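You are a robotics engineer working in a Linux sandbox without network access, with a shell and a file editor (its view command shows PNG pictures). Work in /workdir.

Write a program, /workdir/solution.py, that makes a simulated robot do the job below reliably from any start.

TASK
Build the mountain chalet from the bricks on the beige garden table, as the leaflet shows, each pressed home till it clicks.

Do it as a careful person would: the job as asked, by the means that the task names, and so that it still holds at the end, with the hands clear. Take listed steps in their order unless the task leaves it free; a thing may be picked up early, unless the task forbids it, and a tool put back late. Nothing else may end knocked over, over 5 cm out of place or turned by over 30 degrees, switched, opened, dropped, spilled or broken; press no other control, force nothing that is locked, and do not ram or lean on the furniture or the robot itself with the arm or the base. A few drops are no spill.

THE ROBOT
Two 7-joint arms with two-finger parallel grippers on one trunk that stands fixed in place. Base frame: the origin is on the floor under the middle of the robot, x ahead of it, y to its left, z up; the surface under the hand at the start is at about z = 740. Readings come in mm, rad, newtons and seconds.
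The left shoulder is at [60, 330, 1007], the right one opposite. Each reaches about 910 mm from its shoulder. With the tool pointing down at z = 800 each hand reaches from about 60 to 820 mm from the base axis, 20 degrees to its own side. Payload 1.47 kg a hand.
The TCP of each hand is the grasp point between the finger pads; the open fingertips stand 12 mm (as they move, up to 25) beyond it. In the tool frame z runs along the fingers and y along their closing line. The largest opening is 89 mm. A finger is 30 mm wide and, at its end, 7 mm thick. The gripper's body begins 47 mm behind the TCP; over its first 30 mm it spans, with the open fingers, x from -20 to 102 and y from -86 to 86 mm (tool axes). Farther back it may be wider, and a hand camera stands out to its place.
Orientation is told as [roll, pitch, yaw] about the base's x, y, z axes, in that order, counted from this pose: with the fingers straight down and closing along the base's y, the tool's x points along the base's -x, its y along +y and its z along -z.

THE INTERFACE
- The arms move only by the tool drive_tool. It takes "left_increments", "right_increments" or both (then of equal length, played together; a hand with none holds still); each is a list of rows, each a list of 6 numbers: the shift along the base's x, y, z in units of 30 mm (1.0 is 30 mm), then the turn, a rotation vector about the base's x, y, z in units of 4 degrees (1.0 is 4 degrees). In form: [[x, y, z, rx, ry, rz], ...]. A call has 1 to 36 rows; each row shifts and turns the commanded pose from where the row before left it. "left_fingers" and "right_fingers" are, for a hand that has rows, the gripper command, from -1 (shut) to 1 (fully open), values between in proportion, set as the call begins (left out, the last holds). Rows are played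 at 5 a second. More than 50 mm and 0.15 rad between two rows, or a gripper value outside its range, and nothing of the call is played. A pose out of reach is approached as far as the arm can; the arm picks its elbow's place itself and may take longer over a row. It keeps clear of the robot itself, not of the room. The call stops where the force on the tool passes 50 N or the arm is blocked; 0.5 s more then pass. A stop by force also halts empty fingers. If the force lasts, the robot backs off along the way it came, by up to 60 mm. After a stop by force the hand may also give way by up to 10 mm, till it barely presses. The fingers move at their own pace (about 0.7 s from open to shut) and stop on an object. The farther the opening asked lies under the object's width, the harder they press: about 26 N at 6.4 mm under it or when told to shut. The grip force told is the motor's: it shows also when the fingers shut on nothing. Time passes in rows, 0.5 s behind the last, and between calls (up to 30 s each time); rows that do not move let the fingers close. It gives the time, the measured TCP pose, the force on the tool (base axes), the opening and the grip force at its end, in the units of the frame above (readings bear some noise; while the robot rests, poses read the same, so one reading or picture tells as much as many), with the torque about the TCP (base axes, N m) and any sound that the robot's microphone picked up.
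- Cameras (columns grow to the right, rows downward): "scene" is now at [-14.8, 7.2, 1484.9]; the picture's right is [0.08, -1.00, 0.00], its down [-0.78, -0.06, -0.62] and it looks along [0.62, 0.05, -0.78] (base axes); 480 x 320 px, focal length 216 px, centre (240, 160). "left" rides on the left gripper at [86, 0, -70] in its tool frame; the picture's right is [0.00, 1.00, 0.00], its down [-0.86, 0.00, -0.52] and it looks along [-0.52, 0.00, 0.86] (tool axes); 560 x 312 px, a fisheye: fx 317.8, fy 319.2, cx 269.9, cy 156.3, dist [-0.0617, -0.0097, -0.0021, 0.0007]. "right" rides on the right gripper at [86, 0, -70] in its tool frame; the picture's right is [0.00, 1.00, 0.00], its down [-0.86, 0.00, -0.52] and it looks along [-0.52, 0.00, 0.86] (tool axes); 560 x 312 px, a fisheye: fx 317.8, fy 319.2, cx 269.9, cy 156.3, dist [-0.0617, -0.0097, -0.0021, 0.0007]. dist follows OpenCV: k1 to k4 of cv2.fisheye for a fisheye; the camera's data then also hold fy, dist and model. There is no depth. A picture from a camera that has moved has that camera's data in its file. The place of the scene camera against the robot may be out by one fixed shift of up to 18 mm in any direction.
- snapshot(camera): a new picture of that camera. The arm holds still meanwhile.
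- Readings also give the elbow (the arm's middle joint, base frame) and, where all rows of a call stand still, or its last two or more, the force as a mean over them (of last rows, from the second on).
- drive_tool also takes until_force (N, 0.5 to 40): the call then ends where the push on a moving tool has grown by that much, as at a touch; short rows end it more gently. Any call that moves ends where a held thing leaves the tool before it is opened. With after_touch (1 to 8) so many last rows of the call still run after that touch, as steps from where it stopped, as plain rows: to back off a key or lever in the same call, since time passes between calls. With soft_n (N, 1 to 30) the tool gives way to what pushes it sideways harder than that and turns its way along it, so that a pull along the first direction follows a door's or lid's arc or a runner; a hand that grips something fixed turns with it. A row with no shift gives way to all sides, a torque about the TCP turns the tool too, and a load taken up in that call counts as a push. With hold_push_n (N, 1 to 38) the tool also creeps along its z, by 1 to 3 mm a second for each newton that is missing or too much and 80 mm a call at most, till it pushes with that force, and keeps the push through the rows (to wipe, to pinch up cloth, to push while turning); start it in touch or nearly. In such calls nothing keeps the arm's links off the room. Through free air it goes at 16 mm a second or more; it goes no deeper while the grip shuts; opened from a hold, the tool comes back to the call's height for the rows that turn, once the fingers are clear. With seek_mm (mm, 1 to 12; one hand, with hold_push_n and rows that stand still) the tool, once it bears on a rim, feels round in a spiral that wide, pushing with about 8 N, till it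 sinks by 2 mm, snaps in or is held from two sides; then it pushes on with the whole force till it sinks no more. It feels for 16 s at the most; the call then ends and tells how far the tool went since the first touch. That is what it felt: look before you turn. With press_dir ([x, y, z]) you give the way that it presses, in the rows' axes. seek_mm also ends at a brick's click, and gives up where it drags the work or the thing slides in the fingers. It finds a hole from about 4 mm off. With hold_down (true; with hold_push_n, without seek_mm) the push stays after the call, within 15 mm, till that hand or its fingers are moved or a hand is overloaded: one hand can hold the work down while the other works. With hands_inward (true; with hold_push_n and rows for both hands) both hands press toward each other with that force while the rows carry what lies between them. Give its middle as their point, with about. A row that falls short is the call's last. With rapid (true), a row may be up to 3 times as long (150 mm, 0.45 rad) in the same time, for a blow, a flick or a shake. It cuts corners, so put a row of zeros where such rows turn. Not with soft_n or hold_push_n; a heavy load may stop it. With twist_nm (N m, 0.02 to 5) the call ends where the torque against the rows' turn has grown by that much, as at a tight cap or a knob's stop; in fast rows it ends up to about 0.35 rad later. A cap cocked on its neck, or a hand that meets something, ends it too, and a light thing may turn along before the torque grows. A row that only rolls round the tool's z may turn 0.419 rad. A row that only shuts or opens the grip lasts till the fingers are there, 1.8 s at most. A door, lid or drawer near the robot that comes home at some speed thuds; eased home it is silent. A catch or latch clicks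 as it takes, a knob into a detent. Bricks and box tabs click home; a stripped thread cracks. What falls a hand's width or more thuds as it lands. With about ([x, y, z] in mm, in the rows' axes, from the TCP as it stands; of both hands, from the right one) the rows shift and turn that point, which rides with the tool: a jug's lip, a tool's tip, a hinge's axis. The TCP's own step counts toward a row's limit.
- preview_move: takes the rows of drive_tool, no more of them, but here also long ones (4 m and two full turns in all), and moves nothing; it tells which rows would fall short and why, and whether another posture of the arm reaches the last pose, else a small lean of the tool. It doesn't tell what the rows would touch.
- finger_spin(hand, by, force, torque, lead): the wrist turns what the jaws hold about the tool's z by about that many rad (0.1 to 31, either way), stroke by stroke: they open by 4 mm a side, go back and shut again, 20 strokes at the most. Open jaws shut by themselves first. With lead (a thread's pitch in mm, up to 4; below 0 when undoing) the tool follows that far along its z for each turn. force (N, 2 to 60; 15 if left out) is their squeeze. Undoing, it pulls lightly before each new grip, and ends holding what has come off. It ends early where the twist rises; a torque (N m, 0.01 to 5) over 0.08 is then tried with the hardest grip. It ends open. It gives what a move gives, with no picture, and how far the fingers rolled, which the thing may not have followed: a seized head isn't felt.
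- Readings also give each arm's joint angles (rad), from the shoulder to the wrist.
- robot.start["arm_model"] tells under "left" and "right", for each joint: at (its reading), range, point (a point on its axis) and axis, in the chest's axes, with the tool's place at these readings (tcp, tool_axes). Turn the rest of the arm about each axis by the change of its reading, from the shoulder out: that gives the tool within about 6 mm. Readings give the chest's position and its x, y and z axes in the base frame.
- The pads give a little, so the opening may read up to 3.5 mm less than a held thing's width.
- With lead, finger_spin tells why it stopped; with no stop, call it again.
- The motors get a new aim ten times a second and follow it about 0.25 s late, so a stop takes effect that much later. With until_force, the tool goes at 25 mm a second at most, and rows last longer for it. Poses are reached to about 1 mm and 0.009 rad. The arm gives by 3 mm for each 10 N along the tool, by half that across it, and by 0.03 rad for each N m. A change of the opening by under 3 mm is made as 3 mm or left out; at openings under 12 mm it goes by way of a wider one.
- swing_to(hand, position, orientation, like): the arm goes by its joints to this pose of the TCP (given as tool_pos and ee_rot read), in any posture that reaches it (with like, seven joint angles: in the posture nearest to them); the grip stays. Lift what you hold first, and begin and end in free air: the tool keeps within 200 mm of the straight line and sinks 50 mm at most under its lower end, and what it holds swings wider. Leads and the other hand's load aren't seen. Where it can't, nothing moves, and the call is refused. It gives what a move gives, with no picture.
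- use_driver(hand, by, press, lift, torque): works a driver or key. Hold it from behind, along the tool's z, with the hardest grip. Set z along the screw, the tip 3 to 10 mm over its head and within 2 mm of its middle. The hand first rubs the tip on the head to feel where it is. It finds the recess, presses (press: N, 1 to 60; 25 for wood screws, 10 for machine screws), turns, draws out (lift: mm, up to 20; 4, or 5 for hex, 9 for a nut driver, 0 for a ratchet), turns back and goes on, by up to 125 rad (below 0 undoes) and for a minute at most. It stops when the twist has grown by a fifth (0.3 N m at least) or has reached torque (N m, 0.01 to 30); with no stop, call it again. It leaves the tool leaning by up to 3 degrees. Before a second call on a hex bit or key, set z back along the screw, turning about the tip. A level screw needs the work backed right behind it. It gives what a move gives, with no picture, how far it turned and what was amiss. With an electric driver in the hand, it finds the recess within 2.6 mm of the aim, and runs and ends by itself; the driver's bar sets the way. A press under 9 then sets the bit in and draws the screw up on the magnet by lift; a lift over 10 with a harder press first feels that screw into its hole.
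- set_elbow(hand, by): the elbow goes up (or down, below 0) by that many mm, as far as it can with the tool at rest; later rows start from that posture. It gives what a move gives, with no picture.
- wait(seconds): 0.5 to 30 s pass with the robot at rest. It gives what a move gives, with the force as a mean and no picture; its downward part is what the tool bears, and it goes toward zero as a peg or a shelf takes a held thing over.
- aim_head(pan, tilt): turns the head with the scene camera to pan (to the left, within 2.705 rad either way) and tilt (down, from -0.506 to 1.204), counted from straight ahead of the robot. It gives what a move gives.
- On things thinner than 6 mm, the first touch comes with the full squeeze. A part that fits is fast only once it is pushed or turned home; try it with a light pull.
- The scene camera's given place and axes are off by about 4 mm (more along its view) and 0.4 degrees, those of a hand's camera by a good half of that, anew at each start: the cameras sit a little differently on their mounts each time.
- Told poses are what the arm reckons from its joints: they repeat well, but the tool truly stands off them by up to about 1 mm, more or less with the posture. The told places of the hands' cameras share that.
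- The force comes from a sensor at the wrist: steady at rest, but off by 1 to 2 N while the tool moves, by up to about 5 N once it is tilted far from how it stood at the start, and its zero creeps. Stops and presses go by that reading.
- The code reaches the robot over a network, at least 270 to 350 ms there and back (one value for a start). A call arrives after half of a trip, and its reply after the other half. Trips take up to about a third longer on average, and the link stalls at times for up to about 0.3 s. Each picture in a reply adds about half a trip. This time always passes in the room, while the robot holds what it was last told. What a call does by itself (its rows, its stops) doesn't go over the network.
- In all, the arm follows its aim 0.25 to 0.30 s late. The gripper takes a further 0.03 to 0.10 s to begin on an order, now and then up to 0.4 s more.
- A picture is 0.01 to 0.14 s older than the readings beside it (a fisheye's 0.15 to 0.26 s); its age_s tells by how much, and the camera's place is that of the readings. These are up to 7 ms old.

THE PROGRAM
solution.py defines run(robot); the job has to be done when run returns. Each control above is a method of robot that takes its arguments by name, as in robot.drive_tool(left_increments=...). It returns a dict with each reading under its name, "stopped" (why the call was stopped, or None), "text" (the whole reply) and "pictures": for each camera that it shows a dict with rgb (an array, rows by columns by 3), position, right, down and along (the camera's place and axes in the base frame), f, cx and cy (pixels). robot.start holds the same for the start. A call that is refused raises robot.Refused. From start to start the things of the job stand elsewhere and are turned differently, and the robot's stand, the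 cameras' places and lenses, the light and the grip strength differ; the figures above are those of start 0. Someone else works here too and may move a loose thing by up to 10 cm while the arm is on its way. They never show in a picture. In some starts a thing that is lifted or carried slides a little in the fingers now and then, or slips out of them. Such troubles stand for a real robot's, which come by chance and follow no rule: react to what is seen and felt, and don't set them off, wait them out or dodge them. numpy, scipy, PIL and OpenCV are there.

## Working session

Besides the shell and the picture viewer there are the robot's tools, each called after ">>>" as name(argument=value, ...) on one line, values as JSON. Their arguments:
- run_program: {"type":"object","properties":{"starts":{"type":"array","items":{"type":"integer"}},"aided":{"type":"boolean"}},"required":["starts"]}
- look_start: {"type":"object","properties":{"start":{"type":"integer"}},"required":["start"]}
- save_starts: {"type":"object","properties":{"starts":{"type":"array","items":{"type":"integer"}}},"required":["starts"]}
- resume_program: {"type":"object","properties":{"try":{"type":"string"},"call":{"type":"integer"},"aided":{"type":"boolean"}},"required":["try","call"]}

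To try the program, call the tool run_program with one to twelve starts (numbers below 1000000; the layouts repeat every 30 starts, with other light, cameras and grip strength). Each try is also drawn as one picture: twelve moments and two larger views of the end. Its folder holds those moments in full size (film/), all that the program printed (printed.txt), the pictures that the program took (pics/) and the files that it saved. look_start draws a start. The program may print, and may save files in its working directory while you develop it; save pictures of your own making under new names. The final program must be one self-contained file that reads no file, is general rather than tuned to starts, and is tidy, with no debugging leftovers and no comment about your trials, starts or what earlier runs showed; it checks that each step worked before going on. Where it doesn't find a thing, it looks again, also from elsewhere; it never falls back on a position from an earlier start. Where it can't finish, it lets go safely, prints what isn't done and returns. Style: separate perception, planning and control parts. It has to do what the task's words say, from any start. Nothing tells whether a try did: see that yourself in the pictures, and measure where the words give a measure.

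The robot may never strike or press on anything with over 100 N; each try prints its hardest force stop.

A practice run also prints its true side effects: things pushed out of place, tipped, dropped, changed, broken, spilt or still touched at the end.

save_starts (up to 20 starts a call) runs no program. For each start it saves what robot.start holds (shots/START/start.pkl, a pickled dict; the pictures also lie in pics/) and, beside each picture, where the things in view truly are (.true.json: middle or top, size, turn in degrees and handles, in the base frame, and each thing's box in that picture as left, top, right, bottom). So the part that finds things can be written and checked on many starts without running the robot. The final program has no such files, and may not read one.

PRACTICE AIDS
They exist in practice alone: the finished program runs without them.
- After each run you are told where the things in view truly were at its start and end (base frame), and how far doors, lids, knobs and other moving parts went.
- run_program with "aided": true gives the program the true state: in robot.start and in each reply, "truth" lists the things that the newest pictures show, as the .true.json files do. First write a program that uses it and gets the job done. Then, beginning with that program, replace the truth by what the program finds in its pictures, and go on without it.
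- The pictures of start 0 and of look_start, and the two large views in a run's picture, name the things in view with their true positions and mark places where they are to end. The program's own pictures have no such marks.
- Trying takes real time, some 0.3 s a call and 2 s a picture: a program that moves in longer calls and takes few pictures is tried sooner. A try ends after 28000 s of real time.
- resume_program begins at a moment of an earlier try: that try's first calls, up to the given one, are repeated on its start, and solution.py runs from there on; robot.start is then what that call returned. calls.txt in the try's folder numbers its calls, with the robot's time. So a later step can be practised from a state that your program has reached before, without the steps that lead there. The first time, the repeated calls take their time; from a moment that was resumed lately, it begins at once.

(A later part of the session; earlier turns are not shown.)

View /workdir/v/m.png

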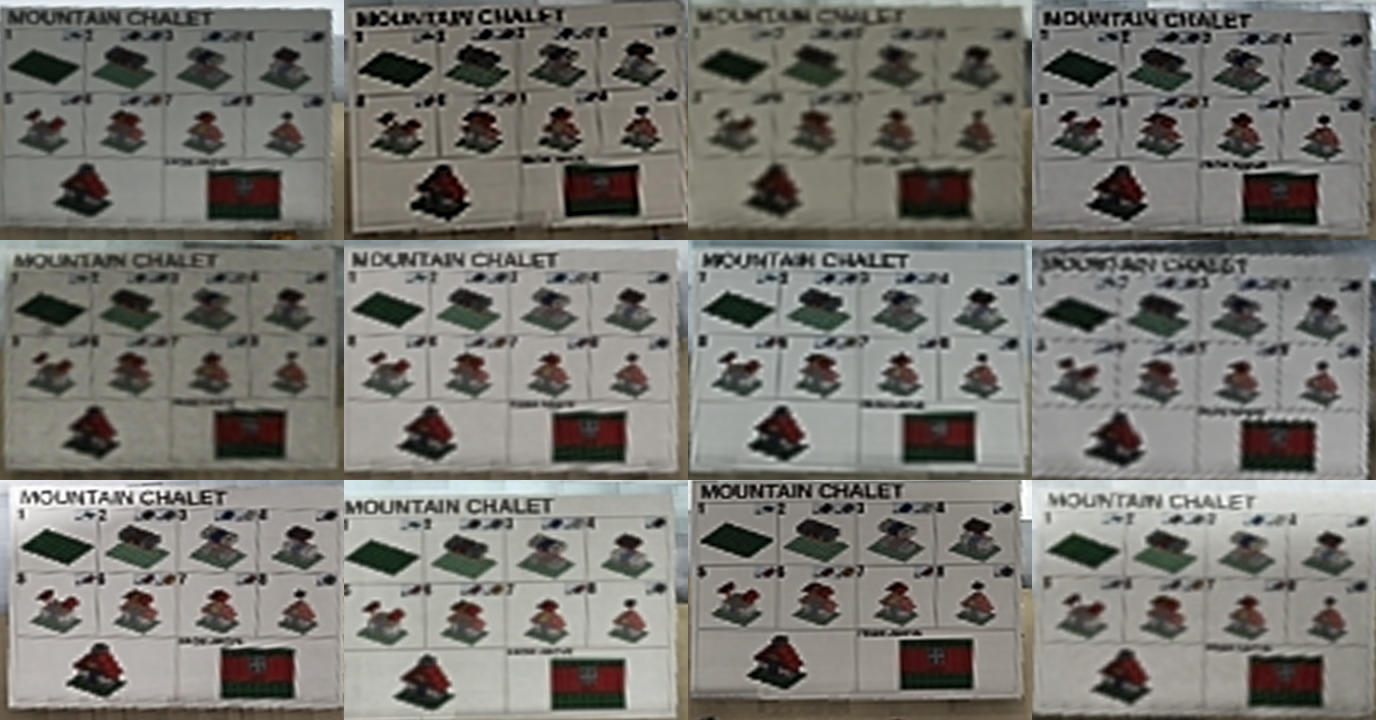

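```bash
cd /workdir && wc -l src/*.py dev/debug.py && cat dev/build.py
```

```text
   284 src/a_head.py
   165 src/b_camera.py
   112 src/c_fit.py
   560 src/d_find.py
   533 src/e_plan.py
   143 src/f_control.py
   439 src/g_job.py
   110 dev/debug.py
  2346 total
import sys,glob
src=''.join(open(f).read() for f in sorted(glob.glob('/workdir/src/[a-z]_*.py')))
if 'dev' in sys.argv: src+='\n\n'+open('/workdir/dev/debug.py').read()
open('/workdir/solution.py','w').write(src)
compile(src,'solution.py','exec')
print(len(src.splitlines()),'lines')
```

```bash
cd /workdir && cat src/a_head.py src/b_camera.py src/c_fit.py
```

```text
"""Build the mountain chalet of the leaflet from the loose bricks on the garden table.

Lengths are in mm, angles in degrees and forces in N, all in the robot's base frame.
The parts are: the model, perception, planning, control, and the job that ties them together.
"""
import itertools
import re
from dataclasses import dataclass, replace

import cv2
import numpy as np
from scipy import ndimage
from scipy.optimize import least_squares
from scipy.spatial.transform import Rotation

# ---------------------------------------------------------------------------------------------
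# Model: frames, bricks, the chalet and the hand
# ---------------------------------------------------------------------------------------------

TABLE_Z = 740.0
PITCH = 16.0
COURSE = 19.2
PLATE_HEIGHT = 6.4
STUD_HEIGHT = 4.1
STUD_RADIUS = 4.7
HOLE_RADIUS = 2.8
TUBE_RADII = (4.6, 6.5)
WALL = 3.2
SLOPE_LIP = 6.7
PLAY = 0.2
UP = np.array([0.0, 0.0, 1.0])
LEVEL = np.array([1.0, 1.0, 0.0])
FINGERS_DOWN = np.diag([-1.0, 1.0, -1.0])


def wrap(angle, period=360.0):
    return (angle + period / 2) % period - period / 2


def unit(vector):
    return vector / np.maximum(np.linalg.norm(vector, axis=-1, keepdims=True), 1e-9)


def direction(angle):
    return np.array([np.cos(np.radians(angle)), np.sin(np.radians(angle)), 0.0])


def bearing(vector):
    return float(np.degrees(np.arctan2(vector[1], vector[0])))


def flat_distance(a, b):
    return float(np.hypot(a[0] - b[0], a[1] - b[1]))


def turn(x=0.0, y=0.0, z=0.0):
    """The rotation matrix of a rotation vector."""
    return cv2.Rodrigues(np.radians([float(x), float(y), float(z)]))[0]


@dataclass(frozen=True, eq=False)
class Pose:
    """A frame, given by its origin and its axes (the columns of a rotation matrix)."""
    origin: np.ndarray
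    axes: np.ndarray

    @staticmethod
    def flat(x, y, z, yaw=0.0):
        return Pose(np.array([x, y, z], float), turn(z=yaw))

    def __matmul__(self, other):
        return Pose(self.outward(other.origin), self.axes @ other.axes)

    def inverse(self):
        return Pose(-self.origin @ self.axes, self.axes.T)

    def outward(self, points):
        return np.asarray(points, float) @ self.axes.T + self.origin

    def inward(self, points):
        return (np.asarray(points, float) - self.origin) @ self.axes

    def shifted(self, shift):
        return Pose(self.origin + shift, self.axes)

    def nudged(self, change):
        """Shifted by change[:3] and turned about its origin by change[3:], in the outer axes."""
        return Pose(self.origin + change[:3], turn(*change[3:]) @ self.axes)

    def step_to(self, other):
        """The change by which it has to be nudged to become the other."""
        return np.append(other.origin - self.origin, Pose(other.origin, other.axes @ self.axes.T).rotation)

    def near(self, other, distance, angle):
        return bool((np.linalg.norm(self.step_to(other).reshape(2, 3), axis=1) < (distance, angle)).all())

    @property
    def yaw(self):
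        return bearing(self.axes[:, 0])

    @property
    def rotation(self):
        return Rotation.from_matrix(self.axes).as_rotvec(degrees=True)

    @property
    def tilt(self):
        return float(np.degrees(np.arccos(np.clip(self.axes[2, 2], -1, 1))))


HERE = Pose.flat(0, 0, 0)


class Shape:
    """A convex body: an outline in x and z drawn out along y, perhaps with studs on top and tubes below.

    Its edges are cut into strokes of a few points each, which the pictures are searched for. A
    stroke's polarity tells which of its sides is the darker one, where that is known.
    """
    STROKE = np.linspace(-0.4, 0.4, 5)

    def __init__(self, outline, half_length, studs=(), tubes=(), stroke_length=8.0):
        outline = np.array(outline, float)
        self.height = outline[:, 1].max()
        self.studs = np.array([(x, y, self.height) for x, y in studs]).reshape(-1, 3)
        near, far = (np.insert(outline, 1, y, axis=1) for y in (-half_length, half_length))
        self.corners = np.vstack([near, far])
        after = np.roll(np.arange(len(outline)), -1)
        self.normals = np.vstack([unit(np.cross(near[after] - near, [0, 1, 0])), [0, -1, 0], [0, 1, 0]])
        self.offsets = (self.corners @ self.normals.T).max(0)
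        edges = self._lines([*zip(near, far), *zip(near, near[after]), *zip(far, far[after])], stroke_length)
        tops = self.studs + STUD_HEIGHT * UP
        rims = self._rings(tops, STUD_RADIUS)
        groups = [(edges, 0), (rims, -1), (self._rings(tops, HOLE_RADIUS), 1)]
        if len(tubes):
            hollow = (self.corners.max(0) - WALL) * np.array([(1, 1, 0), (1, -1, 0), (-1, -1, 0), (-1, 1, 0)])
            groups += [(self._lines(zip(hollow, np.roll(hollow, -1, axis=0)), stroke_length), 1)]
            groups += [(self._rings(tubes, radius)[:, ::-1], sign) for radius, sign in zip(TUBE_RADII, (1, -1))]
        self.strokes = np.vstack([strokes for strokes, _ in groups])
        self.polarity = np.concatenate([np.full(len(strokes), sign) for strokes, sign in groups])
        self._sample_faces(stroke_length / 2)
        self.hull = np.vstack([self.corners, rims[:, 2]])
        wire = np.vstack([self.corners, edges[:, 2]])
        self.skin = np.vstack([self.hull, wire, self.faces])
        self.wire = wire - 1.5 * (wire @ self.normals.T > self.offsets - 1e-6) @ self.normals

    def _lines(self, ends, stroke_length):
        strokes = []
        for start, end in ends:
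            count = max(1, round(np.linalg.norm(end - start) / stroke_length))
            strokes += [start + np.outer((index + 0.5 + self.STROKE) / count, end - start) for index in range(count)]
        return np.array(strokes)

    def _rings(self, centres, radius):
        arcs = np.array([[direction(60 * (arc + part)) for part in self.STROKE] for arc in range(6)])
        return (np.reshape(centres, (-1, 1, 1, 3)) + radius * arcs).reshape(-1, len(self.STROKE), 3)

    def _sample_faces(self, spacing):
        samples = []
        for normal, offset in zip(self.normals, self.offsets):
            corners = self.corners[abs(self.corners @ normal - offset) < 1e-6]
            first = unit(np.cross(normal, UP if abs(normal[1]) > 0.5 else [0, 1, 0]))
            second = np.cross(normal, first)
            spans = [np.linspace(low, high, 2 * max(1, round((high - low) / spacing)) + 1)[1::2]
                     for low, high in ((min(corners @ axis), max(corners @ axis))
                                       for axis in (first, second))]
            grid = np.array([offset * normal + a * first + b * second
                             for a, b in itertools.product(*spans)])
            samples.append(grid[self.distance(grid) < 1e-6])
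        self.faces = np.vstack(samples)
        self.on_wall = np.repeat(abs(self.normals[:, 2]) < 0.1, [len(face) for face in samples])

    def distance(self, points):
        """How far the points lie outside of the body, at least; negative inside."""
        return (points @ self.normals.T - self.offsets).max(-1)

    def hides(self, eye, points):
        """Which of the points the body or its studs hide from the eye."""
        rays = eye - points
        room = self.offsets - 0.25 - points @ self.normals.T
        rate = rays @ self.normals.T
        crossing = room / np.where(abs(rate) < 1e-9, 1e-9, rate)
        enter = np.where(rate < 0, crossing, 0).max(1)
        leave = np.where(rate >= 0, crossing, 1).min(1)
        hidden = enter < leave
        if len(self.studs) and eye[2] > self.height + STUD_HEIGHT:
            lower = np.flatnonzero(~hidden & (points[:, 2] < self.height + 0.5))
            for level in (0.3 * STUD_HEIGHT, STUD_HEIGHT):
                along = (self.height + level - points[lower, 2]) / rays[lower, 2]
                passing = points[lower, :2] + along[:, None] * rays[lower, :2]
                gaps = np.linalg.norm(passing[:, None] - self.studs[:, :2], axis=-1)
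                hidden[lower[gaps.min(1, initial=np.inf) < STUD_RADIUS]] = True
        return hidden


def studded(columns, rows, height, sloped=False):
    """A brick with its origin under its middle; a sloped one falls toward +x."""
    a = columns * PITCH / 2 - PLAY
    top = [(a, SLOPE_LIP), (0, height)] if sloped else [(a, height)]
    xs, ys = ((np.arange(n) - (n - 1) / 2) * PITCH for n in (columns, rows))
    studs = [(x, y) for x in xs for y in ys if x < 0 or not sloped]
    tubes = [(x - PITCH / 2, y - PITCH / 2, 0) for x in xs[1:] for y in ys[1:] if height == COURSE]
    return Shape([(-a, 0), (-a, height), *top[::-1], (a, 0)], rows * PITCH / 2 - PLAY, studs, tubes)


@dataclass(frozen=True, eq=False)
class Kind:
    name: str
    colour: str
    shape: Shape
    symmetry: float


BRICK = studded(2, 3, COURSE)
GREY, BROWN, WHITE, BLUE, YELLOW = (Kind(f"{colour} brick", colour, BRICK, 180)
                                    for colour in ("grey", "brown", "white", "blue", "yellow"))
SLOPE = Kind("red sloped brick", "red", studded(2, 3, COURSE, sloped=True), 360)
CHIMNEY = Kind("small grey brick", "grey", studded(2, 2, COURSE), 90)
PLATE = Kind("green base plate", "green", studded(8, 6, PLATE_HEIGHT), 180)
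LEAFLET = Kind("leaflet", "white", Shape([(0, 0), (158, 285), (316, 0)], 210, stroke_length=24), 360)
LOOSE_KINDS = (GREY, BROWN, WHITE, BLUE, YELLOW, SLOPE, CHIMNEY)


@dataclass(frozen=True, eq=False)
class Part:
    """A brick of some kind at some pose."""
    kind: Kind
    pose: Pose

    @property
    def standing(self):
        return self.pose.tilt < 6 and self.pose.origin[2] < TABLE_Z + 3

    def on_table(self):
        return Part(self.kind, Pose.flat(*self.middle[:2], TABLE_Z, self.pose.yaw))

    def shifted(self, shift):
        return Part(self.kind, self.pose.shifted(shift))

    def within(self, frame):
        return Part(self.kind, frame @ self.pose)

    @property
    def middle(self):
        return self.pose.outward(self.kind.shape.height / 2 * UP)

    @property
    def hull(self):
        return self.pose.outward(self.kind.shape.hull)


def symmetries(kind):
    return [Pose.flat(0, 0, 0, yaw) for yaw in np.arange(0, 360, kind.symmetry)]


def seat(kind, course, column, row=0.5):
    """A brick's place on the plate; column and row count studs from the plate's middle."""
    yaw = 180 if kind is SLOPE and column < 0 else 0
    return Part(kind, Pose.flat(column * PITCH, row * PITCH, PLATE_HEIGHT + course * COURSE, yaw))


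# Steps 2 to 8 of the leaflet. Within a step the middle goes first, so that no brick has to be
# fitted between two others.
CHALET = (
    seat(BROWN, 0, 0), seat(GREY, 0, -2), seat(GREY, 0, 2),
    seat(BLUE, 1, 0), seat(WHITE, 1, -2), seat(WHITE, 1, 2),
    seat(BROWN, 2, -1), seat(BROWN, 2, 1),
    seat(SLOPE, 2, -3), seat(SLOPE, 2, 3),
    seat(YELLOW, 3, 0), seat(SLOPE, 3, -2), seat(SLOPE, 3, 2),
    seat(SLOPE, 4, -1), seat(SLOPE, 4, 1),
    seat(CHIMNEY, 5, 0, row=1),
)
BARE_PLATE = Part(PLATE, HERE)


def studs_under(seat):
    studs = np.vstack([part.pose.outward(part.kind.shape.studs) for part in (BARE_PLATE, *CHALET)])
    return int((seat.kind.shape.distance(seat.pose.inward(studs + UP)) < 0).sum())


def fingertip_reach(opening):
    """How far the fingertips stand beyond the TCP at an opening."""
    return float(np.interp(opening, (0, 30, 48, 64, 76, 89), (24.7, 25.0, 23.7, 20.8, 17.5, 12.6)))


# ---------------------------------------------------------------------------------------------
# Perception
# ---------------------------------------------------------------------------------------------


def camera_pose(picture):
    axes = np.array([picture["right"], picture["down"], picture["along"]], float).T
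    return Pose(np.array(picture["position"], float), Rotation.from_matrix(axes).as_matrix())


class Lens:
    """Maps between pixels and directions in the camera's own frame."""

    def __init__(self, picture):
        self.focal = np.array([picture["f"], picture.get("fy", picture["f"])])
        self.centre = np.array([picture["cx"], picture["cy"]])
        self.fisheye = picture.get("dist")
        rows, columns = picture["rgb"].shape[:2]
        self.rays = self._rays(np.dstack(np.meshgrid(np.arange(columns), np.arange(rows))))

    def _spread(self, angle):
        return 1 + angle ** 2 * np.polyval(self.fisheye[::-1], angle ** 2)

    def _rays(self, pixels):
        plane = (pixels - self.centre) / self.focal
        if self.fisheye is None:
            return unit(np.dstack([plane, np.ones(plane.shape[:2])]))
        angle = radius = np.linalg.norm(plane, axis=-1)
        for _ in range(10):
            angle = radius / self._spread(angle)
        return np.dstack([unit(plane) * np.sin(angle)[..., None], np.cos(angle)])

    def project(self, points):
        if self.fisheye is None:
            return self.centre + self.focal * points[..., :2] / np.maximum(points[..., 2:], 1.0)
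        radius = np.maximum(np.hypot(points[..., 0], points[..., 1]), 1e-9)
        angle = np.minimum(np.arctan2(radius, points[..., 2]), 1.5)
        scale = angle * self._spread(angle) / radius
        return self.centre + self.focal * points[..., :2] * scale[..., None]


def finger_outlines(opening):
    """Convex pieces, in the tool frame, that cover what the hand's camera sees of its fingers."""
    tip, pad = fingertip_reach(opening), opening / 2
    sections = (((tip, 10, pad, pad + 7), (tip - 18, 16, pad, pad + 8)),
                ((tip - 16, 16, pad, pad + 12), (tip - 38, 16, pad, pad + 13)),
                ((tip - 32, 17, pad + 3, pad + 20), (tip - 55, 17, pad - 3, pad + 42)))
    return [np.array([(sign * x, side * y, z) for z, x, *ys in piece for y in ys for sign in (-1, 1)])
            for piece in sections for side in (-1, 1)]


COLOURS = ("table", "grey", "brown", "red", "yellow", "green", "blue", "other")
LABEL = {name: index for index, name in enumerate(COLOURS)}


def label_colours(redness, blueness, lightness):
    """Names each pixel's colour from the logarithms of its ratios to the table's colour."""
    neutral = (blueness > 0.09) & (redness < 0.25 * blueness - 0.06) & (redness > -0.3)
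    rules = (
        ("green", (redness + 0.5 * blueness < -0.3) & (blueness < 0.15)),
        ("blue", blueness > 0.42),
        ("yellow", (blueness < -0.3) & (redness > 0.08)),
        ("red", (redness > 0.52) | ((redness + blueness > 0.3) & (redness > 0.1) & (lightness > -0.7))),
        ("brown", (lightness < -0.6) & (redness > 0.03) & (redness + 0.4 * blueness > 0.1)),
        ("grey", neutral),
        ("table", (abs(redness) < 0.14) & (abs(blueness) < 0.16)),
    )
    return np.select([rule for _, rule in rules], [LABEL[name] for name, _ in rules], LABEL["other"])


class View:
    """One picture with its camera, its colours named, and the fingers masked out."""

    def __init__(self, picture, lens, camera, tool=None, opening=0.0, table_colour=None):
        self.lens, self.camera, self.tool, self.opening = lens, camera, tool, opening
        self.rgb = cv2.GaussianBlur(picture["rgb"].astype(np.float32), (0, 0), 0.7)
        self.size = np.array(self.rgb.shape[1::-1])
        self.fingers = np.zeros(self.rgb.shape[:2], bool)
        if tool is not None:
            for piece in finger_outlines(opening):
                self.fingers |= self.fill(tool.outward(piece))
        self.table_colour = self._table_colour(table_colour)
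        ratios = np.log((self.rgb + 8) / (self.table_colour + 8))
        red, green, blue = np.moveaxis(ratios, -1, 0)
        lightness = (red + green + blue) / 3
        self.labels = label_colours(red - green, blue - green, lightness)
        self.bareness = self.coloured("table") * np.clip((lightness + 0.75) / 0.4, 0, 1)
        self.whiteness = lightness + 2 * (red - blue)

    def _table_colour(self, expected):
        """The commonest warm hue where the table lies, or the commonest near the one expected."""
        ground = self.on_plane(TABLE_Z)[::3, ::3]
        pixels = self.rgb[::3, ::3]
        hues = np.log((pixels[..., ::2] + 8) / (pixels[..., 1:2] + 8))
        usable = ~self.fingers[::3, ::3] & (pixels[..., 1] > 40)
        if expected is None:
            usable &= (abs(ground[..., 0] - 620) < 130) & (abs(ground[..., 1]) < 480)
        else:
            usable &= np.linalg.norm(hues - np.log((expected[::2] + 8) / (expected[1] + 8)), axis=-1) < 0.09
        if usable.sum() < 200:
            return np.median(pixels.reshape(-1, 3), axis=0) if expected is None else expected
        hues, pixels = hues[usable], pixels[usable]
        common = np.median(hues, axis=0)
        for width in (0.12, 0.06, 0.04):
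            gaps = np.linalg.norm(hues - common, axis=-1)
            alike = gaps <= max(width, np.percentile(gaps, 10))
            common = hues[alike].mean(0)
        return np.median(pixels[alike], axis=0)

    def coloured(self, colour):
        """The pixels of a colour. White and grey count as one: only whole bricks tell them apart."""
        return self.labels == LABEL["grey" if colour == "white" else colour]

    def project(self, points):
        return self.lens.project(self.camera.inward(points))

    def on_plane(self, height, where=slice(None)):
        """Where the rays of the pixels meet a level plane."""
        rays = self.lens.rays[where] @ self.camera.axes.T
        return self.camera.origin + rays * (height - self.camera.origin[2]) / np.minimum(rays[..., 2:], -0.02)

    def fill(self, points):
        """The mask of the convex outline of these points."""
        mask = np.zeros(self.rgb.shape[:2], np.uint8)
        outline = cv2.convexHull(np.round(16 * np.clip(self.project(points), -2000, 2000)).astype(np.int32))
        return cv2.fillConvexPoly(mask, outline, 1, shift=4).astype(bool)

    def read(self, image, pixels):
        columns, rows = np.moveaxis(np.clip(np.round(pixels).astype(int), 0, self.size - 1), -1, 0)
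        return image[rows, columns]

    def frames(self, pixels):
        return ((pixels >= 2) & (pixels < self.size - 2)).all(-1)

    def shows(self, pixels):
        return self.frames(pixels) & ~self.read(self.fingers, pixels)

    def unhidden(self, points, parts):
        clear = np.ones(len(points), bool)
        for part in parts:
            clear[clear] = ~part.kind.shape.hides(part.pose.inward(self.camera.origin),
                                                  part.pose.inward(points[clear]))
        return clear

    def sees(self, points, parts):
        """Which points are in the picture and hidden neither by the fingers nor by the parts."""
        pixels = self.project(points)
        in_tool = self.tool.inward(points)
        between_pads = (abs(in_tool[:, 1]) < self.opening / 2 + 1.5) & (in_tool[:, 2] < 40)
        return (self.shows(pixels) | self.frames(pixels) & between_pads) & self.unhidden(points, parts)


class HandCamera:
    """Makes views of a hand camera's pictures, with what has been learnt of its mount."""

    def __init__(self, picture, tool):
        self.lens = Lens(picture)
        self.told_mount = self.mount = tool.inverse() @ camera_pose(picture)
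        self.table_colour = None

    def view(self, picture, opening):
        tool = camera_pose(picture) @ self.told_mount.inverse()
        return View(picture, self.lens, tool @ self.mount, tool, opening, self.table_colour)


class Track:
    """The edges of a rigid group of parts that one view should show, and where it does show them."""

    def __init__(self, view, parts, pose, blockers=()):
        self.view = view
        strokes = np.vstack([part.pose.outward(part.kind.shape.strokes) for part in parts])
        polarity = np.concatenate([part.kind.shape.polarity for part in parts])
        scene = [*blockers, *(part.within(pose) for part in parts)]
        placed = pose.outward(strokes)
        seen = view.sees(placed[:, ::2].reshape(-1, 3), scene).reshape(-1, 3).all(1)
        scale = view.lens.focal[0] / np.linalg.norm(placed[:, 2] - view.camera.origin, axis=-1)
        seen &= (polarity >= 0) | (scale > 1.2)
        self.strokes, self.polarity, self.scale = strokes[seen], polarity[seen], scale[seen]
        self.found = self.normals = self.weights = None

    def pixels(self, relative):
        """The strokes' middles in the picture, given the parts' pose in the camera's frame."""
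        return self.view.lens.project(relative.outward(self.strokes[:, 2]))

    def contrast(self, relative, offsets):
        """How strongly the colour changes across each stroke, at these offsets in pixels."""
        points = self.view.lens.project(relative.outward(self.strokes))
        along = unit(np.gradient(points, axis=1))
        normals = np.stack([-along[..., 1], along[..., 0]], -1)
        self.normals = normals[:, 2]
        steps = np.concatenate([offsets[:1] - (1.0, 0.5), offsets, offsets[-1:] + (0.5, 1.0)])
        probes = (points[:, :, None] + normals[:, :, None] * steps[:, None]).astype(np.float32)
        probes = probes.reshape(len(points), -1, 2)
        colours = cv2.remap(self.view.rgb, probes[..., 0], probes[..., 1], cv2.INTER_LINEAR,
                            borderMode=cv2.BORDER_REPLICATE)
        colours = colours.reshape(len(points), -1, len(steps), 3).mean(1)
        change = (colours[:, 3:-1] - colours[:, 1:-3]) / (colours.mean((1, 2), keepdims=True) + 25)
        grey = change.sum(-1) / np.sqrt(3)
        plain = np.sqrt(grey ** 2 + 4 * np.maximum((change ** 2).sum(-1) - grey ** 2, 0))
        return np.where(self.polarity[:, None] == 0, plain, np.maximum(self.polarity[:, None] * grey, 0))

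    def search(self, relative, reach):
        """Looks for each stroke's edge up to reach mm to either side."""
        widths = np.clip(reach * self.scale, 1.5, 12.0)
        offsets = np.arange(-np.ceil(widths.max()) - 1, np.ceil(widths.max()) + 1.1, 0.5)
        contrast = self.contrast(relative, offsets)
        before, middle, after = contrast[:, :-2], contrast[:, 1:-1], contrast[:, 2:]
        nearness = np.maximum(1 - 0.7 * (offsets[1:-1] / widths[:, None]) ** 2, 0)
        merit = np.where((middle > before) & (middle >= after), middle * nearness, 0)
        best = np.arange(len(merit)), merit.argmax(1)
        curve = np.minimum(before[best] - 2 * middle[best] + after[best], -1e-6)
        offset = offsets[1:-1][best[1]] + np.clip(0.25 * (before[best] - after[best]) / curve, -0.25, 0.25)
        self.found = self.pixels(relative) + self.normals * offset[:, None]
        strength = np.where(merit[best] > 0, middle[best], 0)
        self.weights = strength ** 2 / (strength ** 2 + 0.06 ** 2)

    def misses(self, relative):
        return ((self.pixels(relative) - self.found) * self.normals).sum(-1)

    def support(self, relative):
        """The share of the strokes that lie on an edge of the picture."""
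        if len(self.strokes) < 8:
            return 0.0
        self.search(relative, 1.0)
        slack = np.maximum(0.45 * self.scale, 0.6)
        return float(np.mean(self.weights * np.exp(-0.5 * (self.misses(relative) / slack) ** 2)))


def adjust(tracks, relatives, spreads, reaches, start=None):
    """Finds the parameters that lay the tracks on their pictures' edges.

    relatives(parameters) gives each track's pose in its camera's frame. The parameters are
    expected within spreads of zero; those with no spread stay as they are.
    """
    spreads = np.asarray(spreads, float)
    values = np.zeros(len(spreads)) if start is None else np.array(start, float)
    free = np.flatnonzero(spreads > 0)
    used = [index for index, track in enumerate(tracks) if len(track.strokes) >= 8]
    if not used:
        return values

    def misses(parameters):
        poses = relatives(parameters)
        return np.concatenate([tracks[index].misses(poses[index]) for index in used])

    scale = np.concatenate([tracks[index].scale for index in used])
    for reach in reaches:
        poses = relatives(values)
        for index in used:
            tracks[index].search(poses[index], reach)
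        weights = np.concatenate([tracks[index].weights for index in used])
        miss = misses(values)
        slopes = np.array([misses(values + 0.05 * step) - miss for step in np.eye(len(values))[free]]).T / 0.05
        slack = np.maximum(0.35 * reach * scale, 0.5)
        change = np.zeros(len(free))
        for _ in range(5):
            trust = 0.5 * weights / (1 + ((miss + slopes @ change) / slack) ** 2) ** 2
            normal = slopes.T @ (slopes * trust[:, None]) + np.diag(spreads[free] ** -2)
            change = -np.linalg.solve(normal, slopes.T @ (trust * miss) + values[free] / spreads[free] ** 2)
        values[free] += change
    return values


def fit_pose(views, parts, guess, spreads, reaches, blockers=(), start=None):
    """Fits a rigid group of parts to the edges in the views; gives its pose and its support."""
    first = guess if start is None else guess.nudged(start)
    tracks = [Track(view, parts, first, blockers) for view in views]

    def relatives(change):
        return [view.camera.inverse() @ guess.nudged(change) for view in views]

    change = adjust(tracks, relatives, spreads, reaches, start)
    supports = [track.support(relative) for track, relative in zip(tracks, relatives(change))]
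    counts = [len(track.strokes) + 1e-6 for track in tracks]
    return guess.nudged(change), float(np.average(supports, weights=counts))
```

```bash
cd /workdir && sed -n 1,300p src/d_find.py
```

```text
SURE_SUPPORT = 0.55
HELD_SUPPORT = 0.45


def grid(*axes):
    return np.stack(np.meshgrid(*axes, indexing="ij"), -1).reshape(-1, len(axes))


def level_shifts(reach, step):
    steps = np.arange(-reach, reach + 1e-6, step)
    shifts = grid(steps, steps, [0.0])
    return shifts[np.linalg.norm(shifts, axis=1) <= reach + step / 2]


def grown(mask, pixels):
    return ndimage.binary_dilation(mask, iterations=pixels)


class Table:
    """The table top's outline and the leaflet that stands on it, as the survey shows them."""
    CELL = 5.0
    XS, YS = np.arange(200, 1300, CELL), np.arange(-900, 900, CELL)

    def __init__(self, views):
        cells = grid(self.XS, self.YS, [TABLE_Z])
        bare, pale = np.zeros((2, len(cells)))
        for view in views:
            pixels = view.project(cells)
            seen = view.shows(pixels) / np.linalg.norm(cells - view.camera.origin, axis=1) ** 2
            bare += seen * view.read(view.coloured("table"), pixels)
            pale += seen * view.read(view.coloured("white"), pixels)
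        bareness = ((bare - pale) / (bare + pale + 1e-9)).reshape(len(self.XS), -1)
        regions, _ = ndimage.label(ndimage.binary_opening(bareness > 0.3, iterations=3))
        top = regions.ravel() == np.bincount(regions.ravel())[1:].argmax() + 1
        self.outline = cv2.convexHull(cells[top, :2].astype(np.float32))[:, 0]
        self.leaflet = self._find_leaflet(bareness.astype(np.float32))

    def _find_leaflet(self, bareness):
        """The leaflet's foot is a pale strip of its width, with bare table in front and beside."""
        half = LEAFLET.shape.corners[:, 1].max()
        steps = np.arange(-60, 61) * self.CELL
        best = (-np.inf, None)
        for yaw in range(-40, 41, 2):
            depth, side, _ = abs_y(grid(steps, steps, [0.0]) @ turn(z=yaw)).T
            foot = (depth > 0) & (depth < 45)
            front = (depth < 0) & (depth > -30) & (side < half)
            pattern = 1.0 * front - foot * (side < half) + 2.0 * foot * (side > half) * (side < half + 60)
            scores = cv2.filter2D(bareness, -1, pattern.reshape(len(steps), -1), borderType=cv2.BORDER_CONSTANT)
            row, column = np.unravel_index(scores.argmax(), scores.shape)
            if scores[row, column] > best[0]:
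                best = scores[row, column], Pose.flat(self.XS[row], self.YS[column], TABLE_Z, yaw)
        return Part(LEAFLET, best[1])

    def margin(self, points):
        """How far inside of the table's edge the points lie."""
        sides = unit(np.roll(self.outline, -1, axis=0) - self.outline)
        inward = sides[:, ::-1] * (-1, 1)
        return (np.asarray(points)[..., :2] @ inward.T - (self.outline * inward).sum(1)).min(-1)

    def open_top(self, view):
        """The pixels of a view in which things on the table can show."""
        leaflet = view.fill(self.leaflet.pose.outward(LEAFLET.shape.faces[::3]))
        return (self.margin(view.on_plane(TABLE_Z)) > 5) & ~grown(leaflet, 5) & ~view.fingers


def abs_y(points):
    return np.column_stack([points[:, 0], abs(points[:, 1]), points[:, 2]])


def sweep(view, clouds, centre, shifts, yaws):
    """Scores each yaw and shift of some clouds of points by the evidence that they fall on.

    A cloud is a pair of an evidence picture and of points, counted from the centre.
    """
    origins = view.camera.inward(centre + shifts)[:, None].astype(np.float32)
    scores = np.zeros((len(yaws), len(shifts)))
    for evidence, points in clouds:
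        framed = np.pad(evidence[1:-1, 1:-1], 1)
        for row, yaw in enumerate(yaws):
            arms = (points @ turn(z=yaw).T @ view.camera.axes).astype(np.float32)
            scores[row] += view.read(framed, view.lens.project(origins + arms)).sum(1)
    return scores / max(1, sum(len(points) for _, points in clouds))


@dataclass(frozen=True, eq=False)
class Sighting:
    """A loose brick as a picture shows it. Of two sightings, that with less doubt is the better."""
    part: Part
    merit: float
    doubt: float = 0.0
    view: View = None

    @property
    def clear(self):
        return self.doubt < 330


def same_colour(kind, other):
    return kind.colour == other.colour or {kind.colour, other.colour} == {"white", "grey"}


def halo(part, size):
    return part.middle + size * (part.hull - part.middle)


class Blob:
    """The pixels of a brick's colour among those of a view in which it can show."""
    WHITE_OVER_TABLE = -0.82

    def __init__(self, view, mask, usable):
        self.view, self.mask, self.usable = view, mask, usable
        self.evidence = np.where(mask, 1.0, -view.bareness - view.coloured("green")) * usable

    def overlap(self, part):
        """How well a brick's outline and the blob agree; gloss may hide some of its colour."""
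        inside = np.flatnonzero(self.view.fill(part.hull) & self.usable)
        own = self.mask.flat[inside]
        if own.sum() <= 0.4 * len(inside):
            return 0.0
        spill = np.count_nonzero(self.view.fill(halo(part, 1.5)) & self.mask) - own.sum()
        return np.where(own, 1.0, 0.6 * (1 - self.view.bareness.flat[inside])).sum() / (len(inside) + spill)

    def looks_white(self, part):
        """Tells a white brick from a grey one, by comparing it with the table around it."""
        around = self.view.whiteness[self.view.fill(halo(part, 2.2)) & self.view.coloured("table")]
        own = self.view.whiteness[self.view.fill(part.hull) & self.mask]
        return len(own) > 0 and np.median(own) - (np.median(around) if len(around) else 0) > self.WHITE_OVER_TABLE

    def named(self, part):
        return Part(WHITE if self.looks_white(part) else GREY, part.pose) if part.kind in (GREY, WHITE) else part


class BrickFinder:
    """Explains the blobs in the usable pixels of a view by bricks that stand on the table."""

    def __init__(self, view, usable):
        self.view, self.usable = view, usable

    def find_all(self):
        ground = self.view.on_plane(TABLE_Z + COURSE / 2)
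        scale = self.view.lens.focal[0] / np.linalg.norm(ground - self.view.camera.origin, axis=-1)
        unexplained = self.usable.copy()
        for colour in ("red", "blue", "yellow", "brown", "grey"):
            untried = cv2.medianBlur((self.view.coloured(colour) & unexplained).astype(np.uint8), 7)
            while (depth := cv2.distanceTransform(untried, cv2.DIST_L2, 3) / scale).max() > 6:
                seed = ground[np.unravel_index(depth.argmax(), depth.shape)]
                blob = Blob(self.view, self.view.coloured(colour) & unexplained, self.usable)
                fits = [self._fit(blob, guess) for guess in self._guesses(blob, colour, seed)]
                best = max(fits, key=lambda fit: fit.merit, default=None)
                if best and best.merit > 0.9:
                    yield best
                    unexplained &= ~grown(self.view.fill(best.part.hull), 2)
                untried &= unexplained & (np.linalg.norm(ground - seed, axis=-1) > 18)

    def _guesses(self, blob, colour, seed):
        """The likeliest poses, for each kind of this colour, of a brick that covers the seed."""
        spot = np.append(seed[:2], TABLE_Z)
        shifts = level_shifts(21, 3)
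        for kind in (kind for kind in LOOSE_KINDS if kind.colour == colour):
            yaws = np.arange(0, kind.symmetry, 15)
            scores = sweep(self.view, [(blob.evidence, kind.shape.wire)], spot, shifts, yaws)
            guesses = [Part(kind, Pose(spot + shifts[row > row.max() - 0.02].mean(0), turn(z=yaw)))
                       for yaw, row in zip(yaws, scores)]
            rating = np.array([blob.overlap(guess) for guess in guesses])
            peaks = (rating >= np.roll(rating, 1)) & (rating >= np.roll(rating, -1)) & (rating > 0.45)
            yield from (guesses[index] for index in np.argsort(-rating * peaks)[:min(3, peaks.sum())])

    def _fit(self, blob, guess):
        pose, support = fit_pose([self.view], [Part(guess.kind, HERE)], guess.pose,
                                 (5, 5, 0, 0, 0, 12), (4, 2.5, 1.5, 1))
        part = blob.named(Part(guess.kind, pose))
        merit = 0.0 if part.kind is CHIMNEY and blob.looks_white(part) else support + blob.overlap(part)
        return Sighting(part, merit, self.doubt(part) / np.clip(merit / 1.4, 0.1, 1) ** 4, self.view)

    def doubt(self, part):
        """The distance of a brick from the camera, made larger if its outline does not all show."""
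        pixels = self.view.project(halo(part, 1.4))
        clearness = np.mean(self.view.frames(pixels) & self.view.read(self.usable, pixels))
        return np.linalg.norm(part.middle - self.view.camera.origin) / max(clearness, 0.1) ** 4


class StrayFinder:
    """Finds, in several views, a brick of a known kind that may lie any way up and on other things."""
    SPACE = (np.arange(280, 1000, 7.0), np.arange(-700, 700, 7.0), np.arange(8, 150, 7.0) + TABLE_Z)
    TURNS = Rotation.from_euler("yxz", grid(range(0, 360, 15), range(-90, 91, 15), range(0, 360, 15)),
                                degrees=True).as_matrix()
    CELL = 2.0

    def __init__(self, kind, table, structure, loose):
        self.kind, self.table, self.structure, self.loose = kind, table, structure, loose
        self.middle = Pose(kind.shape.height / 2 * UP, np.eye(3))
        self.blobs = []
        self.votes = 0.0

    def add(self, view):
        """Takes in a view. Its blob is what has the brick's colour and belongs to nothing known."""
        usable = self.table.open_top(view)
        for part in (*self.loose, *(part for part in self.structure if same_colour(part.kind, self.kind))):
            usable &= ~grown(view.fill(part.hull), 2)
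        self.blobs.append(Blob(view, view.coloured(self.kind.colour) & usable, usable))
        votes = self._evidence(self.blobs[-1], grid(*self.SPACE)).reshape([len(axis) for axis in self.SPACE])
        self.votes = self.votes + ndimage.gaussian_filter(votes, 0.9, mode="nearest").ravel()

    def _evidence(self, blob, points):
        """How much a blob speaks for the brick's filling each of the points."""
        values = blob.view.read(np.pad(blob.evidence[1:-1, 1:-1], 1), blob.view.project(points))
        claimed = np.flatnonzero(values > 0)
        values[claimed] *= blob.view.unhidden(points[claimed], self.structure)
        return values

    def spot(self, near):
        """Where the brick most likely lies, and about how many of the views show it there."""
        cells = grid(*self.SPACE)
        cost = (cells[:, 2] - TABLE_Z) / 400 + np.linalg.norm(cells[:, :2] - near[:2], axis=1) / 300
        best = np.where(self.votes > 0.6, self.votes - cost, -np.inf).argmax()
        return (cells[best], self.votes[best]) if self.votes[best] > 0.6 else (near, 0.0)

    def fit(self, spot):
        """The brick near the spot, with its merit. Its outline is much alike when turned over."""
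        self.blobs = [blob for blob in self.blobs if self._evidence(blob, spot + self.kind.shape.wire).max() > 0]
        fits = [self._refined(pose) for pose in self._guesses(spot)]
        centred = max(fits, key=lambda fit: fit.merit).part.pose @ self.middle
        fits += [self._refined(centred @ Pose(np.zeros(3), turn(*180 * axis)) @ self.middle.inverse())
                 for axis in np.eye(3)]
        best = max(fits, key=lambda fit: fit.merit)
        clearest = max(self.blobs, key=lambda blob: blob.overlap(best.part))
        return replace(best, part=clearest.named(best.part)) if best.part.standing else best

    def _guesses(self, spot):
        """The likeliest poses of all, and the likeliest in which it rests on each of its faces."""
        middles, scores = self._climb(spot)

        def poses(chosen, count):
            return [Pose(middles[index], self.TURNS[index]) @ self.middle.inverse()
                    for index in np.flatnonzero(chosen)[np.argsort(-scores[chosen])[:count]]]

        guesses = self._distinct(poses(scores > -1, 400), 24)
        for normal in self.kind.shape.normals:
            guesses += self._distinct(map(self._dropped, poses(self.TURNS[:, 2] @ normal < -0.98, 24)), 3)
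        return guesses

    def _climb(self, spot):
        """Lets the brick, in each of its turns, climb to where the views speak most for it."""
        steps = np.arange(-32, 33) * self.CELL
        cells = spot + grid(steps, steps, steps)
        room = np.mean([self._evidence(blob, cells) for blob in self.blobs], axis=0)
        room[cells[:, 2] < TABLE_Z - 1] = -1
        for part in self.structure:
            room[part.kind.shape.distance(part.pose.inward(cells)) < -1] = -1
        room = ndimage.gaussian_filter(room.reshape([len(steps)] * 3), 0.8).ravel()
        strides = np.array([len(steps) ** 2, len(steps), 1])
        points = self.middle.inward(np.vstack([self.kind.shape.wire, self.kind.shape.faces[::9]]))
        offsets = np.round(points @ self.TURNS.transpose(0, 2, 1) / self.CELL).astype(int) @ strides
        places, moves = np.full(len(offsets), len(room) // 2), np.concatenate([[0], strides, -strides])
        for stride in (2, 2, 2, 2, 2, 1, 1, 1):
            scores = np.array([room[(places + stride * move)[:, None] + offsets].mean(1) for move in moves])
            places += stride * moves[scores.argmax(0)]
        return cells[places], scores.max(0)

    def _dropped(self, pose):
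        """The pose moved up or down so that the brick rests on the studs or the table below it."""
        brick = Part(self.kind, pose)
        studs = np.vstack([part.pose.outward(part.kind.shape.studs) for part in self.structure]) + STUD_HEIGHT * UP
        below = (np.linalg.norm(LEVEL * (studs - brick.middle), axis=1) < 13) & (studs[:, 2] < brick.middle[2])
        return pose.shifted((studs[below, 2].max(initial=TABLE_Z) - brick.hull[:, 2].min()) * UP)

    def _distinct(self, poses, count):
        chosen = []
        for pose in sorted(poses, key=self._overlap, reverse=True):
            if len(chosen) < count and not any((pose @ symmetry).near(other, 8, 18)
                                               for other in chosen for symmetry in symmetries(self.kind)):
                chosen.append(pose)
        return chosen

    def _overlap(self, pose):
        return np.mean([blob.overlap(Part(self.kind, pose)) for blob in self.blobs])

    def _refined(self, pose):
        for reaches in ((4, 3, 2), (1.5, 1, 0.8)):
            pose, support = fit_pose([blob.view for blob in self.blobs], [Part(self.kind, HERE)], pose,
                                     (4, 4, 4, 8, 8, 8), reaches, [*self.structure, *self.loose])
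        return Sighting(Part(self.kind, pose), support + self._overlap(pose))


@dataclass(frozen=True, eq=False)
class SiteFit:
    """A pose of the plate, with how well edges and colours bear it out and how much of it shows."""
    pose: Pose
    support: float
    agreement: float
    shown: float

    @property
    def merit(self):
        return self.support + 2 * self.agreement

    @property
    def likely(self):
```

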